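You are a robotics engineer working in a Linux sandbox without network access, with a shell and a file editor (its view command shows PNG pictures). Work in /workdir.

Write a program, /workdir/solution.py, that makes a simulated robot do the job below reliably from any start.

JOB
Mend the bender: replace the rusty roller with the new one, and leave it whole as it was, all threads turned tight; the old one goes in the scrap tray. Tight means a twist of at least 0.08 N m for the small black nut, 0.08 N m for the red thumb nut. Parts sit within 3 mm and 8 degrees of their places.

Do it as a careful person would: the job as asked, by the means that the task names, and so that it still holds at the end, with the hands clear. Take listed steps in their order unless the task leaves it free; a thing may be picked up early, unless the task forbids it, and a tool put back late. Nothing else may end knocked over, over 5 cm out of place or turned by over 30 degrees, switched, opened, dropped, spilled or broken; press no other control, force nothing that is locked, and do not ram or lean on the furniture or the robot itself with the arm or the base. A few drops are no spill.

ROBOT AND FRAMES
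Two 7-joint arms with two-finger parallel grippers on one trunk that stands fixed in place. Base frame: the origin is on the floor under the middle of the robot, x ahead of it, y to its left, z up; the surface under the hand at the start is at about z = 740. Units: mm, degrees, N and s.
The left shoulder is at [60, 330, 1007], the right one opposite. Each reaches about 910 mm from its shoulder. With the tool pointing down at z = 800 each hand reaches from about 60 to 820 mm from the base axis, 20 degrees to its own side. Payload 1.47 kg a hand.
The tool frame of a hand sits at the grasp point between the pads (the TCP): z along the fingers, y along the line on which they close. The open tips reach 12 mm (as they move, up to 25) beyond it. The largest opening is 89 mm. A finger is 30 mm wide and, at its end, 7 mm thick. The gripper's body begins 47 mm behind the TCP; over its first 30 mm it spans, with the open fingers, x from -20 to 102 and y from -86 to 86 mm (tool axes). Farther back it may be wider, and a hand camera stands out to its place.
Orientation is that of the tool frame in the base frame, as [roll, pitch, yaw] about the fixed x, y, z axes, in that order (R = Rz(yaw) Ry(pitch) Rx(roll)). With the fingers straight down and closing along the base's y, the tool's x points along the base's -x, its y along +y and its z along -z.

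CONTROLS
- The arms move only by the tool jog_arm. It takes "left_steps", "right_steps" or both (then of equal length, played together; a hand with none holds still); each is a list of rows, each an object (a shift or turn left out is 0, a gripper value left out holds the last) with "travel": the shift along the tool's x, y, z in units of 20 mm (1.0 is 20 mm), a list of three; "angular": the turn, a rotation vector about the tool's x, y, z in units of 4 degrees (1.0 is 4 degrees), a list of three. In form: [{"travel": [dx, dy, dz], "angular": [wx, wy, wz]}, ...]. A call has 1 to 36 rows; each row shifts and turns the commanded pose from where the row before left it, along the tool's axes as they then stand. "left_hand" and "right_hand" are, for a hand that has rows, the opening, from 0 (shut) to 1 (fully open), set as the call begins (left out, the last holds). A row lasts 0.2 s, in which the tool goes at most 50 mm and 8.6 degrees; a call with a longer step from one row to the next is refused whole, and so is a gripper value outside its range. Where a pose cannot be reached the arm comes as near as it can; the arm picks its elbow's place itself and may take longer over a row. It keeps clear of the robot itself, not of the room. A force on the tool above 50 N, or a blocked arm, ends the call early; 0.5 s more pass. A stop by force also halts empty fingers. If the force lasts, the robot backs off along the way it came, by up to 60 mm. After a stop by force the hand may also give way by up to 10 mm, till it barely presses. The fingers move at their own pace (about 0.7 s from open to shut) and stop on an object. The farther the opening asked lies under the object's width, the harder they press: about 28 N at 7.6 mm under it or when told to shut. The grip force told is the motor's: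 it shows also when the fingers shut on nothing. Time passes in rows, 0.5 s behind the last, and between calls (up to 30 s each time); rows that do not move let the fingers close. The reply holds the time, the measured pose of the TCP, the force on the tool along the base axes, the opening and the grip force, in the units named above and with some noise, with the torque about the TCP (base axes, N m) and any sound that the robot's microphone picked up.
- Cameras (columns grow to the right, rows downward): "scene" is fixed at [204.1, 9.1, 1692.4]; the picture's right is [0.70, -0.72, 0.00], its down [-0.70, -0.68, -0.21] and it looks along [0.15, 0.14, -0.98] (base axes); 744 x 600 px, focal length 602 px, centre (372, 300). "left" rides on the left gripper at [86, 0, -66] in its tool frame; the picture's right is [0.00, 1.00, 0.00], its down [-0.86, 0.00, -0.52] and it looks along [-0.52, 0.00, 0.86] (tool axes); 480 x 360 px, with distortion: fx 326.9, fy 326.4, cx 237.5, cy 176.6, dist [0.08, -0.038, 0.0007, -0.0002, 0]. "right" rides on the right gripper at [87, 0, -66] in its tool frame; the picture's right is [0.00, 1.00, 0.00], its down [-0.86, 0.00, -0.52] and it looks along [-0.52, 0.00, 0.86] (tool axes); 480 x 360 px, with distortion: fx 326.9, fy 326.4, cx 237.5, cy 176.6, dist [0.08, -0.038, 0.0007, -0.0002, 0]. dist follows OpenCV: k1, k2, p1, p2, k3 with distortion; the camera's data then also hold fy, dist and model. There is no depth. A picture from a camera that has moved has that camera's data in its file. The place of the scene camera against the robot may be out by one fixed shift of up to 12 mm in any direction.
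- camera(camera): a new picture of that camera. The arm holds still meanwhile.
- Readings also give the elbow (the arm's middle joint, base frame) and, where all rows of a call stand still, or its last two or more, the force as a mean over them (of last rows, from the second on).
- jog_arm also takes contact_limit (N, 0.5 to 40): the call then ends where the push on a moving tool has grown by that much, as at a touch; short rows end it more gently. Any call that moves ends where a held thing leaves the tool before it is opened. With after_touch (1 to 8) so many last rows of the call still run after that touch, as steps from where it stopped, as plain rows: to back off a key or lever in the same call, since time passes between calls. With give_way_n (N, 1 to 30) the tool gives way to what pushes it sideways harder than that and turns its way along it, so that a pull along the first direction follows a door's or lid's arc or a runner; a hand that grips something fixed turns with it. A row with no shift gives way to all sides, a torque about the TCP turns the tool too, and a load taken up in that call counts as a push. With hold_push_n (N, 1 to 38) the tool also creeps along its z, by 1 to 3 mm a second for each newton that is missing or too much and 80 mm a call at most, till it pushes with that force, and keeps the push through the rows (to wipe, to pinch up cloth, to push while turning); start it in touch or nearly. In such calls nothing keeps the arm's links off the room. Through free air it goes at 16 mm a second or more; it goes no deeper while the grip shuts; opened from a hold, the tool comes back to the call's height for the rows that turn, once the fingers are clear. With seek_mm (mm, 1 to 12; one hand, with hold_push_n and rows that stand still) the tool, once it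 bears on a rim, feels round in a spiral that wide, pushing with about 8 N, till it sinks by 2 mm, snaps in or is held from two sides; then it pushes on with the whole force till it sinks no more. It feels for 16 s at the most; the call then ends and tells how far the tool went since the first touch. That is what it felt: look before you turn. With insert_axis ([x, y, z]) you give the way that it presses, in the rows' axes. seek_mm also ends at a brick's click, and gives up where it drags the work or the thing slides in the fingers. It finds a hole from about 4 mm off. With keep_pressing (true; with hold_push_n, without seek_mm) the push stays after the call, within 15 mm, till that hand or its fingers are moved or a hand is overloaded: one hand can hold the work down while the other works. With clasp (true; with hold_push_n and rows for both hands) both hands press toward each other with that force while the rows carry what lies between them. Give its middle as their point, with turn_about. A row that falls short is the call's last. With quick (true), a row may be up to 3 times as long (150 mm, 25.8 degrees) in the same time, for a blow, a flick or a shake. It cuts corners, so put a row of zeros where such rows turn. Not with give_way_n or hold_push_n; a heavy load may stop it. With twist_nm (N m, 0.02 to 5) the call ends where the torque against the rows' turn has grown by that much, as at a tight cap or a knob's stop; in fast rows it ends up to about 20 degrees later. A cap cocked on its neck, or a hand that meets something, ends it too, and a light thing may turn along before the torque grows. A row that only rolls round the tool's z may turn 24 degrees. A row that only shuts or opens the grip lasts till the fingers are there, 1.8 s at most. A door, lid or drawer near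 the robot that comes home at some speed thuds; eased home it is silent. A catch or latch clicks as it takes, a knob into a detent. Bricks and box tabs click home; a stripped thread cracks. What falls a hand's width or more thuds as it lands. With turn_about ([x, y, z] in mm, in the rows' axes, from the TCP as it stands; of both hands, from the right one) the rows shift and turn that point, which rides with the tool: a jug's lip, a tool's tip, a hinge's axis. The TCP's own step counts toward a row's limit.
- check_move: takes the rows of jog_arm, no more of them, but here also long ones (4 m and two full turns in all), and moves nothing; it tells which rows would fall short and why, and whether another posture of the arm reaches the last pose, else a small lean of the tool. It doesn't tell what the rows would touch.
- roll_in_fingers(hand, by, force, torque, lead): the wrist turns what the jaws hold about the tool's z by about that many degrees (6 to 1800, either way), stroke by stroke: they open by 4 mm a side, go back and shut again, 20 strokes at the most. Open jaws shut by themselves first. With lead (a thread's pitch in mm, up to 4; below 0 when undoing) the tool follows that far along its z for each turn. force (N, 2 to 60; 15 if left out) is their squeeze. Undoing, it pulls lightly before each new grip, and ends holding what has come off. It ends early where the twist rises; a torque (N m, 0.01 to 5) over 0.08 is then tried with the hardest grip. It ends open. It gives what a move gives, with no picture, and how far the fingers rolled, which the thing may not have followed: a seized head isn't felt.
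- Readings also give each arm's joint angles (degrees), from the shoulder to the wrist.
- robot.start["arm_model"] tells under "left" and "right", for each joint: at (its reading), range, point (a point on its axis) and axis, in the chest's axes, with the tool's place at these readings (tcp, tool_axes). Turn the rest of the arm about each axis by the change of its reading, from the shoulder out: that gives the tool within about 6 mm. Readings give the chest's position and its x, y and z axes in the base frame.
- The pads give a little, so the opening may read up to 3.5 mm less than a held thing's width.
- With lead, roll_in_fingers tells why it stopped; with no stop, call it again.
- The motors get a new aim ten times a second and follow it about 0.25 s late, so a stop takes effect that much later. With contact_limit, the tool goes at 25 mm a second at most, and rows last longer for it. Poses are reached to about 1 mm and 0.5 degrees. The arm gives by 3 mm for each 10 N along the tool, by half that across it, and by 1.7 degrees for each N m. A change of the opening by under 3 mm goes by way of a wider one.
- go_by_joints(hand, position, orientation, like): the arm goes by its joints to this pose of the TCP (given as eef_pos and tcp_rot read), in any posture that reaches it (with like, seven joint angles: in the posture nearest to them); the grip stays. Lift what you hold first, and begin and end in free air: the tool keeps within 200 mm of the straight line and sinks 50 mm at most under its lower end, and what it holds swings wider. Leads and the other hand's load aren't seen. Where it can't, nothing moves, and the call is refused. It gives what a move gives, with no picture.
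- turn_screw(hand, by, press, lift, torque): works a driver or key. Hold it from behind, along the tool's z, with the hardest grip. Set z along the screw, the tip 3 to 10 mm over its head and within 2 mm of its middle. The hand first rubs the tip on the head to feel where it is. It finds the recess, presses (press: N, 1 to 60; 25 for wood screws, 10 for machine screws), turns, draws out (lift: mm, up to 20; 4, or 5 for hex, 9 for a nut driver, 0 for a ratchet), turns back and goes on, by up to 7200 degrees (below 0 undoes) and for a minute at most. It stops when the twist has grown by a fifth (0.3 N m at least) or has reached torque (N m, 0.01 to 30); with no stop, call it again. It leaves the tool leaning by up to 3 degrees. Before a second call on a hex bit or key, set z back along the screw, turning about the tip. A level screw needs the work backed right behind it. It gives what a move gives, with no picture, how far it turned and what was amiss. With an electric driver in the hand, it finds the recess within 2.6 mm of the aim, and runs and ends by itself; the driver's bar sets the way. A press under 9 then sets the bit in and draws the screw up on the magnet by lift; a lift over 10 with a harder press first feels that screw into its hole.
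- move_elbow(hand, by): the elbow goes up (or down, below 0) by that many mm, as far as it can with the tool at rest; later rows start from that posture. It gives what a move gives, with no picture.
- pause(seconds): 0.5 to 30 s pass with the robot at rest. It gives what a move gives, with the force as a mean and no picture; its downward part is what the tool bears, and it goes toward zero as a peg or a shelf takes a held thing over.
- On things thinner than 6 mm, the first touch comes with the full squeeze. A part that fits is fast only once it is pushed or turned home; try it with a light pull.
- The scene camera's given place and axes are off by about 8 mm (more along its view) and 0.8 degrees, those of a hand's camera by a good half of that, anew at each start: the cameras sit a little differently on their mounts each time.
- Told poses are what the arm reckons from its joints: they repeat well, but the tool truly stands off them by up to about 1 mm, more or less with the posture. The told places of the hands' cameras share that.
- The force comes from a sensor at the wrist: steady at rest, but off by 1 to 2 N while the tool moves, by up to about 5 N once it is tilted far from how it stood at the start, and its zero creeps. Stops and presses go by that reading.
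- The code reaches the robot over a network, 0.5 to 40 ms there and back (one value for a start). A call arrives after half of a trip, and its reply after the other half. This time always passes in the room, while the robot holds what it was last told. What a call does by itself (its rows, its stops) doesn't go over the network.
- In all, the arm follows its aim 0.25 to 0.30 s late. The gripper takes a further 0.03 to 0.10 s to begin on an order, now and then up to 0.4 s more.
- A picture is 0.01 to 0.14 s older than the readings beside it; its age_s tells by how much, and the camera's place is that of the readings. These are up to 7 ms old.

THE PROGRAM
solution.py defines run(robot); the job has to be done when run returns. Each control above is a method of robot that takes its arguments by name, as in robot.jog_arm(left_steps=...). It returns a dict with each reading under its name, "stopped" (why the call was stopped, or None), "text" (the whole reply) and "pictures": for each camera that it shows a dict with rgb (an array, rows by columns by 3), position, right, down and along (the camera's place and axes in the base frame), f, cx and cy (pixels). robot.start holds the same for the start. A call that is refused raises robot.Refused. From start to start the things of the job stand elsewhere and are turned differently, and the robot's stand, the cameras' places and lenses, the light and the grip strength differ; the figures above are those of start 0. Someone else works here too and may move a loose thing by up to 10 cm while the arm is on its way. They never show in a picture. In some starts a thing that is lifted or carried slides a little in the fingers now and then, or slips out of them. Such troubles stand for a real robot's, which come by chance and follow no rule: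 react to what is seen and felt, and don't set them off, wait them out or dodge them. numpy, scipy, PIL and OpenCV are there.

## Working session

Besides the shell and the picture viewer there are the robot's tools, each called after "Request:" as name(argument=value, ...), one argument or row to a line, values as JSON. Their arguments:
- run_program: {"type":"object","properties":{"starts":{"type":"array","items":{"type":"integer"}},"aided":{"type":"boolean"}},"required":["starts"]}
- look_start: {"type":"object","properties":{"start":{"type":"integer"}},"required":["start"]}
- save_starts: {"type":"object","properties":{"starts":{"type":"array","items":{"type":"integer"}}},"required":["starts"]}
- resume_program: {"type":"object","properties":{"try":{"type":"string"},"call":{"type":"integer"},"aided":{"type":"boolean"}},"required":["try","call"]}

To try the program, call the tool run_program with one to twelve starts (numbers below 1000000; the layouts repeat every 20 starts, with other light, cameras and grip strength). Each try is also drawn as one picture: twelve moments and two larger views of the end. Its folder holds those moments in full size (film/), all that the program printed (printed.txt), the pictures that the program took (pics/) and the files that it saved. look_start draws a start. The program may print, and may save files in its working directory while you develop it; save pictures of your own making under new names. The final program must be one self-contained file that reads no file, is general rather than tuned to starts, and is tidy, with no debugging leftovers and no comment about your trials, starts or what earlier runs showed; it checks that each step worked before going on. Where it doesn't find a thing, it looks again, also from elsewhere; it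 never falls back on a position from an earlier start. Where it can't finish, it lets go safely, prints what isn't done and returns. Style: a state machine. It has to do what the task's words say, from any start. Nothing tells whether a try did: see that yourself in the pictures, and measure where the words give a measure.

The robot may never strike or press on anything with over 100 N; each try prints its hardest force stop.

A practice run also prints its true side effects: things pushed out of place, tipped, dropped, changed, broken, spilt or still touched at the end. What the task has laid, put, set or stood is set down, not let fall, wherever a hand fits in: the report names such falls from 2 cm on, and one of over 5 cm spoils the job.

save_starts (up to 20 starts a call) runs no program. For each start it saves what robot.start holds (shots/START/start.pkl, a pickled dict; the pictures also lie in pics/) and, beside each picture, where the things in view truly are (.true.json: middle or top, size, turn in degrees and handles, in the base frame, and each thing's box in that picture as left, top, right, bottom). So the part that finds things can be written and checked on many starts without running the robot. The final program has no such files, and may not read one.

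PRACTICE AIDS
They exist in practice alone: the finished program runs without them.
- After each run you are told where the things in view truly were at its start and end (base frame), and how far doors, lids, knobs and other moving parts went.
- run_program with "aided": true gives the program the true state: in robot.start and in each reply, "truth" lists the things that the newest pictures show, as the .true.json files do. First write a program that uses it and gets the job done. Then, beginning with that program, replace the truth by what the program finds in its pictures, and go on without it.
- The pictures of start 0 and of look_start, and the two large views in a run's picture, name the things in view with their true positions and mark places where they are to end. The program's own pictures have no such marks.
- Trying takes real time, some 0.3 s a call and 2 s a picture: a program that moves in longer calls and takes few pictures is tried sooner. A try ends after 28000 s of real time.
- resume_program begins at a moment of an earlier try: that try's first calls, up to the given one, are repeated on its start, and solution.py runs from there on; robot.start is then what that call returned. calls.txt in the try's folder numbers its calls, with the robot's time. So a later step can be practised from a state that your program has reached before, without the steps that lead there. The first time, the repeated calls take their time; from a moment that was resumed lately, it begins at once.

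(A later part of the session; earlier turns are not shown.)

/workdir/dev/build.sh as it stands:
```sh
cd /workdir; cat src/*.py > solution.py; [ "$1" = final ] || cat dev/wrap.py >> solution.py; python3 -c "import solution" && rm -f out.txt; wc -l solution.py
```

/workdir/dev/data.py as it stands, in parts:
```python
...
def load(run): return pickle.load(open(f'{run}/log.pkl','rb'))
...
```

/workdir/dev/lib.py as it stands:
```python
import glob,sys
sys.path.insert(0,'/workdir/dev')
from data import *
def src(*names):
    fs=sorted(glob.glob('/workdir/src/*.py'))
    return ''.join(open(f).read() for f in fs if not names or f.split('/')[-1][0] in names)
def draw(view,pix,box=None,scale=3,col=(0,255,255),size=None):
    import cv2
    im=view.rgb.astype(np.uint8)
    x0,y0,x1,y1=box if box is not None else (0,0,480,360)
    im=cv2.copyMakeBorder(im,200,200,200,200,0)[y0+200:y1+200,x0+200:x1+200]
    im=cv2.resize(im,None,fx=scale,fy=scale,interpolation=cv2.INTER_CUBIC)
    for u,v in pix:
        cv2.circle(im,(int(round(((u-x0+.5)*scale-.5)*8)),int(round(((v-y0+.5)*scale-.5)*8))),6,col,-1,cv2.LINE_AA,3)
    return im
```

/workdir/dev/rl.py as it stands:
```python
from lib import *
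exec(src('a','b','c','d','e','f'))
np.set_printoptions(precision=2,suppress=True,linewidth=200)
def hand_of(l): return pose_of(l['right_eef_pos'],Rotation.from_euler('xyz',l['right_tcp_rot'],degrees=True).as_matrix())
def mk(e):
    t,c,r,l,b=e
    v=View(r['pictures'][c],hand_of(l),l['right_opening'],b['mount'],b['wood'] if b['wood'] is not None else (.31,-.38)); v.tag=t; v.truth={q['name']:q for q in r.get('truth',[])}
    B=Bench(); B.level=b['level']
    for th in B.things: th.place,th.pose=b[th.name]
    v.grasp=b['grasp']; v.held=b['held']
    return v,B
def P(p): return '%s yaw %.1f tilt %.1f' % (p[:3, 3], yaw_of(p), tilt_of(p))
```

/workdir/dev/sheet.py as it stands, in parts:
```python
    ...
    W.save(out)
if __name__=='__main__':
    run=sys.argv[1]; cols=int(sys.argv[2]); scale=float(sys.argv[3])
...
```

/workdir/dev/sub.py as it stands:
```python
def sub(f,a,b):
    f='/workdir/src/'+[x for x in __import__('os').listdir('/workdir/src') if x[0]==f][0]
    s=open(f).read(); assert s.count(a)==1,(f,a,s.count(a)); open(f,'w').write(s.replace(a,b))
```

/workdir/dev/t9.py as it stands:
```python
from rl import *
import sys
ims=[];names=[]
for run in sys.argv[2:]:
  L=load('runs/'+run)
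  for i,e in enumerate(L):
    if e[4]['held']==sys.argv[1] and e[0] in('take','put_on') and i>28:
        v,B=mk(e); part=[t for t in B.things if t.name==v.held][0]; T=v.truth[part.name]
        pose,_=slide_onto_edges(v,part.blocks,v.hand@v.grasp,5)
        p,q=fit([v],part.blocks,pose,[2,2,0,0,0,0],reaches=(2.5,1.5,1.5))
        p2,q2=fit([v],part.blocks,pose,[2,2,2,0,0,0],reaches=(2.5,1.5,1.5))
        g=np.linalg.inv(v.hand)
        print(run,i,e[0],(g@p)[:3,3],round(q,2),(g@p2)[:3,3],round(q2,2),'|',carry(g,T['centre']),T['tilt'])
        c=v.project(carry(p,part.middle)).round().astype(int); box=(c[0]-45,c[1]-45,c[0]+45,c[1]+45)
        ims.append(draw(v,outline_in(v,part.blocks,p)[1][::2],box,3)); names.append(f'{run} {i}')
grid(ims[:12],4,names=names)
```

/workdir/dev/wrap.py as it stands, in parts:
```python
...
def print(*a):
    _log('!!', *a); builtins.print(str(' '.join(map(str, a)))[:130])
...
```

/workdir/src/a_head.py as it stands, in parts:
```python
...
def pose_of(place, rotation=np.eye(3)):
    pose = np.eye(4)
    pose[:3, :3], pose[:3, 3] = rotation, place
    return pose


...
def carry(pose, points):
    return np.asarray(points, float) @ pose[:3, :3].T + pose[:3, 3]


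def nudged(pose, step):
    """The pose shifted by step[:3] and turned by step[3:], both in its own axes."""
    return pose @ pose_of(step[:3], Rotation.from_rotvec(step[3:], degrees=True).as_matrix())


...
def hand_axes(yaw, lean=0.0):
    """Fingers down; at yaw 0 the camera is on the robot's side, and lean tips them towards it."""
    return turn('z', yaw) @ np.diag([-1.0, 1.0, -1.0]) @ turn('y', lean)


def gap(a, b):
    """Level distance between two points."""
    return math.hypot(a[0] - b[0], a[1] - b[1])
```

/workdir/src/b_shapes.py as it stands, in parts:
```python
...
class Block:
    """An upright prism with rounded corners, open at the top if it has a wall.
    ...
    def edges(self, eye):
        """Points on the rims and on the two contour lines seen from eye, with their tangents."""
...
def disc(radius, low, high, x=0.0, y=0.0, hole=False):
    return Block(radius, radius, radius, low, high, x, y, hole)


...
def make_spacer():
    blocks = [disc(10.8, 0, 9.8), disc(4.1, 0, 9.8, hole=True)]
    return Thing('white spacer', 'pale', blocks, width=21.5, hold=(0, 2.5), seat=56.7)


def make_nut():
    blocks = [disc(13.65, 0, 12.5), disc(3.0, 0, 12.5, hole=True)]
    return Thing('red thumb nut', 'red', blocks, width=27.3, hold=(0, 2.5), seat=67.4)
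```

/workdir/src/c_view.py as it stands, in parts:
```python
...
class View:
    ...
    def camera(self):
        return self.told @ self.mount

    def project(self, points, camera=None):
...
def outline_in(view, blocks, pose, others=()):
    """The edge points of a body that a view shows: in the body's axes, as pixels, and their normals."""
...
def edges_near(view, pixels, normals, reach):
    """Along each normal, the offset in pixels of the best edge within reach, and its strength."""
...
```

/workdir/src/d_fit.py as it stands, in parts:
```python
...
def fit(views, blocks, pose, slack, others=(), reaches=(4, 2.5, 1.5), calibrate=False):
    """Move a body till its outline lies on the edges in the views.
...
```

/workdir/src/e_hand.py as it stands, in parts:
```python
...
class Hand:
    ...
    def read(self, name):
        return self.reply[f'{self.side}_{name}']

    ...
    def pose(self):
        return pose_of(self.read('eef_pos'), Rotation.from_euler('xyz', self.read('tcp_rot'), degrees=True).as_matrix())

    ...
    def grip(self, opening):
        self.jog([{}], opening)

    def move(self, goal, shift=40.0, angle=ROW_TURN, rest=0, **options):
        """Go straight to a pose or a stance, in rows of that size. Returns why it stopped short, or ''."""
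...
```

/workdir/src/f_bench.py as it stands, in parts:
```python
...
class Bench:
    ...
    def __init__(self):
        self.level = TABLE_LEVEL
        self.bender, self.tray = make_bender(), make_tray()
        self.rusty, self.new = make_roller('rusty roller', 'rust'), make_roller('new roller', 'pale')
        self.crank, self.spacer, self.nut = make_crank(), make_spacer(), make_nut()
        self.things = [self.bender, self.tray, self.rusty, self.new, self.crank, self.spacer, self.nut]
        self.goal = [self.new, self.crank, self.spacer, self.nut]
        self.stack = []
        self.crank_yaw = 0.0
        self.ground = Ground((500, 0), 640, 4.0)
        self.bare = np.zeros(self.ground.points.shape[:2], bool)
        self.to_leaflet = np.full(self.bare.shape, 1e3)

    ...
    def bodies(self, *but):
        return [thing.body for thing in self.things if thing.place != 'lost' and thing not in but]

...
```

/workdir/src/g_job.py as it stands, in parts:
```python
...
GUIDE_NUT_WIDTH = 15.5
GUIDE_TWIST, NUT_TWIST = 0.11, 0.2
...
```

View /workdir/v/sheet.png

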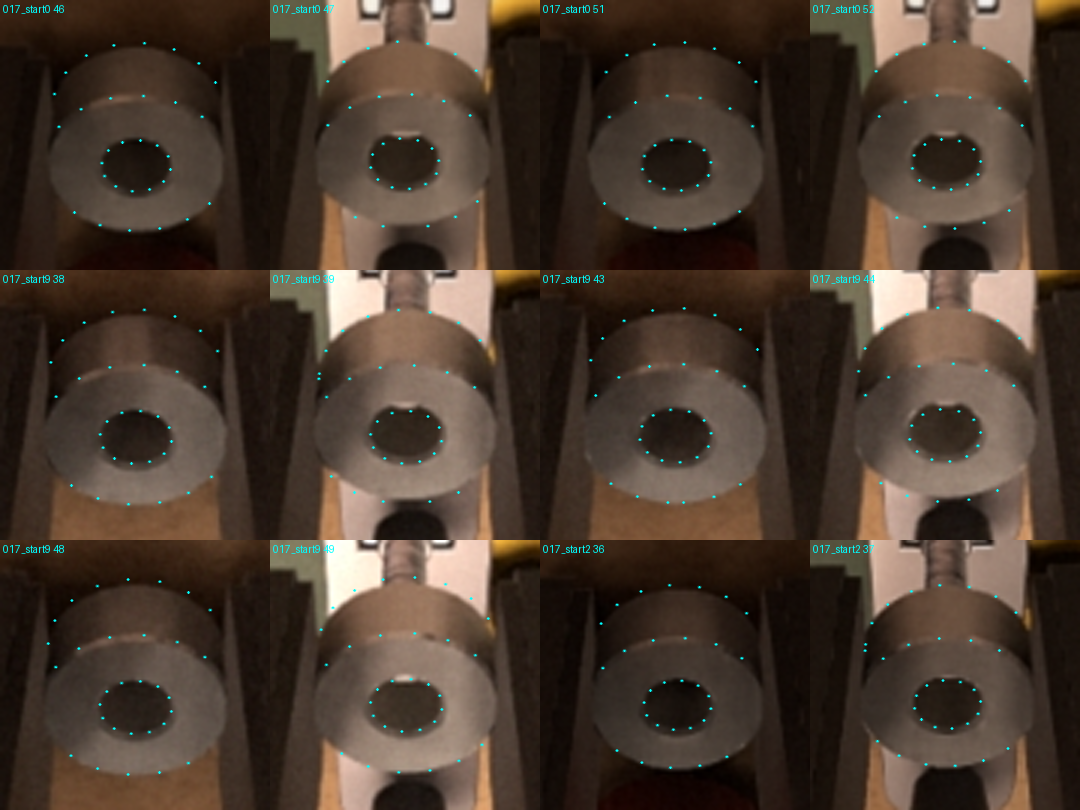

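```bash
cd /workdir; cat > dev/t10.py <<'E'
from rl import *
import sys
from scipy.optimize import least_squares
def allpts(v,B,p):
    eye=carry(np.linalg.inv(p),v.camera[:3,3]); return np.vstack([b.edges(eye)[0] for b in B])
def fitdims(make,x,obs,slack,it=5,sig=0.5):
    x=np.array(x,float); x0=x.copy()
    for k in range(it):
        B=make(x); H=np.eye(len(x))/sig**2; g=-(x-x0)/sig**2; qs=[]
        for o in obs:
            v,p,O=o; p,q=fit([v],B,p,slack,O,(2.5,1.5,1.5)); o[1]=p; qs.append(q)
            L,pix,n=outline_in(v,B,p,O)
            if not len(L): continue
            A=allpts(v,B,p); idx=[np.abs(A-l).sum(1).argmin() for l in L]
            off,st=edges_near(v,pix,n,2.5); w=np.minimum(st/20,1)**2/(1+(3*off/2.5)**2)
            J=[]
            for i in range(len(x)):
                A2=allpts(v,make(x+1e-3*(np.arange(len(x))==i)),p)
                J.append(((v.project(carry(p,A2[idx]))-pix)*n).sum(1)/1e-3 if len(A2)==len(A) else np.zeros(len(L)))
            J=np.array(J).T
            fr=np.flatnonzero(slack); K=np.array([((v.project(carry(nudged(p,1e-3*(np.arange(6)==i)),L))-pix)*n).sum(1)/1e-3 for i in fr]).T
            KK=np.linalg.inv(K.T@(K*w[:,None])+np.diag(np.array(slack,float)[fr]**-2)); JK=J.T@(K*w[:,None])
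            H+=J.T@(J*w[:,None])-JK@KK@JK.T; g+=J.T@(off*w)-JK@KK@(K.T@(off*w))
        x=x+np.linalg.solve(H,g)
    print(x,'q',np.round(np.mean(qs),2),len(obs)); return x
def collect(name,runs,kind):
    obs=[]
    for run in runs:
        L=load('runs/'+run); seen=False
        for i,e in enumerate(L):
            if e[0]=='scrap': seen=True
            if not seen: continue
            v,B=mk(e); part=[t for t in B.things if t.name==name][0]
            if kind in('take','put_on') and e[4]['held']==name and e[0]==kind: obs.append([v,v.hand@v.grasp,[]])
            if kind=='loose' and e[0]=='take' and not e[4]['held'] and part.place=='loose' and gap(v.hand[:3,3],part.pose[:3,3])<25: obs.append([v,part.pose,B.bodies(part)])
    return obs
if __name__=='__main__':
  runs=['017_start0','017_start2','017_start4','017_start9']
  for name,make,x in [('white spacer',lambda x:[disc(x[0],0,x[1]),disc(x[2],0,x[1],hole=True)],[10.6,9.8,4.1]),
     ('red thumb nut',lambda x:[disc(x[0],0,x[1]),disc(x[2],0,x[1],hole=True)],[13.6,12.5,3]),
     ('new roller',lambda x:[disc(x[0],0,x[1]),disc(x[2],x[1],x[3]),Block(x[4],x[4],.3,x[3],x[5]),disc(x[6],0,x[5],hole=True)],[19.7,13.8,11.95,26.1,6.9,35.7,4.05]),
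     ('crank',lambda x:[Block(x[0],x[1],x[1]-.1,0,x[2],x[3]),disc(x[4],x[2],x[5],x[6]),Block(x[7],x[7],.3,0,x[2],hole=True)],[48.2,12.7,10,35,8.6,38,70,7.4])]:
    for kind in('loose','take','put_on'):
        print(name,kind,end=' '); fitdims(make,x,collect(name,runs,kind),[2,2,0,0,0,2*(name in('crank','new roller'))])
E
python3 dev/t10.py
```

```text
white spacer loose [10.8   9.22  4.23] q 0.91 8
white spacer take [11.01  8.74  4.18] q 0.9 8
white spacer put_on [10.62  9.54  4.34] q 0.71 8
red thumb nut loose [13.43 12.81  3.15] q 0.65 5
red thumb nut take [13.34 12.84  3.25] q 0.78 4
red thumb nut put_on [13.3  12.91  3.23] q 0.86 4
new roller loose [19.56 13.52 11.96 26.47  6.94 35.28  4.21] q 0.76 4
new roller take [19.37 13.7  11.67 26.01  6.87 35.53  4.19] q 0.71 4
new roller put_on [19.53 14.31 11.74 26.34  6.82 35.82  4.2 ] q 0.84 4
crank loose [48.03 12.62 10.   34.31  8.87 38.37 69.43  7.43] q 0.79 4
crank take [48.36 12.66 10.   34.62  8.93 38.   69.78  7.45] q 0.74 4
crank put_on [48.36 12.75 10.   34.63  8.73 38.   69.61  7.55] q 0.74 4
```

```bash
cd /workdir; python3 - <<'E'
import sys; sys.path.insert(0,'dev')
from sub import sub
sub('b','''[disc(19.7, 0, 13.8), disc(11.95, 13.8, 26.1), Block(6.9, 6.9, 0.3, 26.1, 35.7),
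              disc(4.05, 0, 35.7, hole=True)]''','''[disc(19.55, 0, 13.8), disc(11.85, 13.8, 26.2), Block(6.9, 6.9, 0.3, 26.2, 35.6),
              disc(4.15, 0, 35.6, hole=True)]''')
sub('b','''[Block(48.2, 12.7, 12.6, 0, 10, 35), disc(8.6, 10, 38, 70),
              Block(7.4, 7.4, 0.3, 0, 10, hole=True)]''','''[Block(48.3, 12.7, 12.6, 0, 10, 34.7), disc(8.8, 10, 38, 69.7),
              Block(7.45, 7.45, 0.3, 0, 10, hole=True)]''')
sub('b','[disc(10.8, 0, 9.8), disc(4.1, 0, 9.8, hole=True)]','[disc(10.7, 0.4, 9.6), disc(4.25, 0.4, 9.6, hole=True)]')
sub('b','[disc(13.65, 0, 12.5), disc(3.0, 0, 12.5, hole=True)]','[disc(13.4, 0, 12.8), disc(3.2, 0, 12.8, hole=True)]')
sub('b','seat=67.4','seat=67.1')
sub('g','np.linalg.norm((grasp - self.grasp)[:3, 3]) > 1.0','np.linalg.norm((grasp - self.grasp)[:3, 3]) > 1.4')
sub('g','''                stopped = hand.move(end, angle=1, twist_nm=GUIDE_TWIST)
                hand.grip(GUIDE_NUT_WIDTH + 10)
                if 'torque' in stopped:
                    break
''','''                tight = self.twist(24, GUIDE_TWIST)
                hand.grip(GUIDE_NUT_WIDTH + 10)
                if tight:
                    break
''')
sub('g','''            start, end = (pose_of(nut, hand_axes(yaw + angle)) for angle in (12, -12))
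''','''            start = pose_of(nut, hand_axes(yaw + 12))
''')
sub('g','''        here = hand.stance
        self.nut_tight = 'torque' in hand.move(here - [0, 0, 0, 15, 0, 0], angle=0.5, twist_nm=NUT_TWIST)
''','''        self.nut_tight = self.twist(15, NUT_TWIST)
''')
sub('g','''    # ------------------------------------------------------------ states: getting ready''','''    def twist(self, angle, torque):
        """Turn a gripped nut clockwise, by that angle at most. Returns whether it stood against the torque."""
        hand = self.hand
        stopped = hand.move(hand.stance - [0, 0, 0, angle, 0, 0], angle=angle / 30,
                            twist_nm=torque - min(hand.read('moment')[2], 0))
        pads_slip = not stopped and hand.read('moment')[2] > torque / 2
        return 'torque' in stopped or pads_slip

    # ------------------------------------------------------------ states: getting ready''')
E
python3 dev/t9.py 'white spacer' 017_start0 017_start9 017_start2; sh dev/build.sh
```

```text
017_start0 46 take [ 0.76  0.06 28.5 ] 0.84 [ 0.81  0.06 28.44] 0.82 | [ 0.88 -0.07 23.2 ] 0
017_start0 47 put_on [ 0.22  0.1  28.5 ] 0.69 [ 0.19  0.1  28.54] 0.68 | [ 1.32  0.13 22.99] 0
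017_start0 51 take [ 0.14  0.16 27.9 ] 0.82 [ 0.02  0.16 28.02] 0.85 | [ 0.18  0.54 22.6 ] 0
017_start0 52 put_on [ 0.46  0.11 27.9 ] 0.66 [-0.03  0.08 28.47] 0.74 | [ 0.92  0.43 23.09] 0
017_start9 38 take [ 0.66  0.07 27.8 ] 0.7 [ 0.21  0.08 28.32] 0.73 | [ 1.1  -0.51 22.2 ] 0
017_start9 39 put_on [ 0.3   0.61 27.8 ] 0.71 [ 0.01  0.59 28.15] 0.72 | [ 0.3  0.2 22.7] 0
017_start9 43 take [ 0.24  0.41 27.3 ] 0.78 [ 0.11  0.41 27.44] 0.81 | [ 0.6   0.03 21.7 ] 0
017_start9 44 put_on [-0.28  0.62 27.3 ] 0.71 [-0.67  0.6  27.74] 0.72 | [-0.2   0.29 21.6 ] 0
017_start9 48 take [ 0.53  0.47 27.4 ] 0.73 [ 0.01  0.46 28.01] 0.82 | [ 0.71  0.76 21.8 ] 0
017_start9 49 put_on [ 0.22  0.31 27.4 ] 0.7 [-0.3   0.3  28.03] 0.76 | [ 0.6  -0.28 21.9 ] 0
017_start2 36 take [ 0.36  0.42 27.3 ] 0.79 [ 0.58  0.43 27.04] 0.78 | [-1.35  0.84 22.01] 0
017_start2 37 put_on [-1.19  0.89 27.3 ] 0.67 [-0.21  0.89 26.25] 0.76 | [-0.86  0.34 20.8 ] 0
017_start2 41 take [-0.61  0.54 27.3 ] 0.78 [-0.35  0.55 27.01] 0.88 | [-0.96  0.93 21.01] 0
017_start2 42 put_on [-0.42  0.57 27.3 ] 0.78 [-0.31  0.58 27.17] 0.8 | [-0.76 -0.13 21.2 ] 0
1520 solution.py
```

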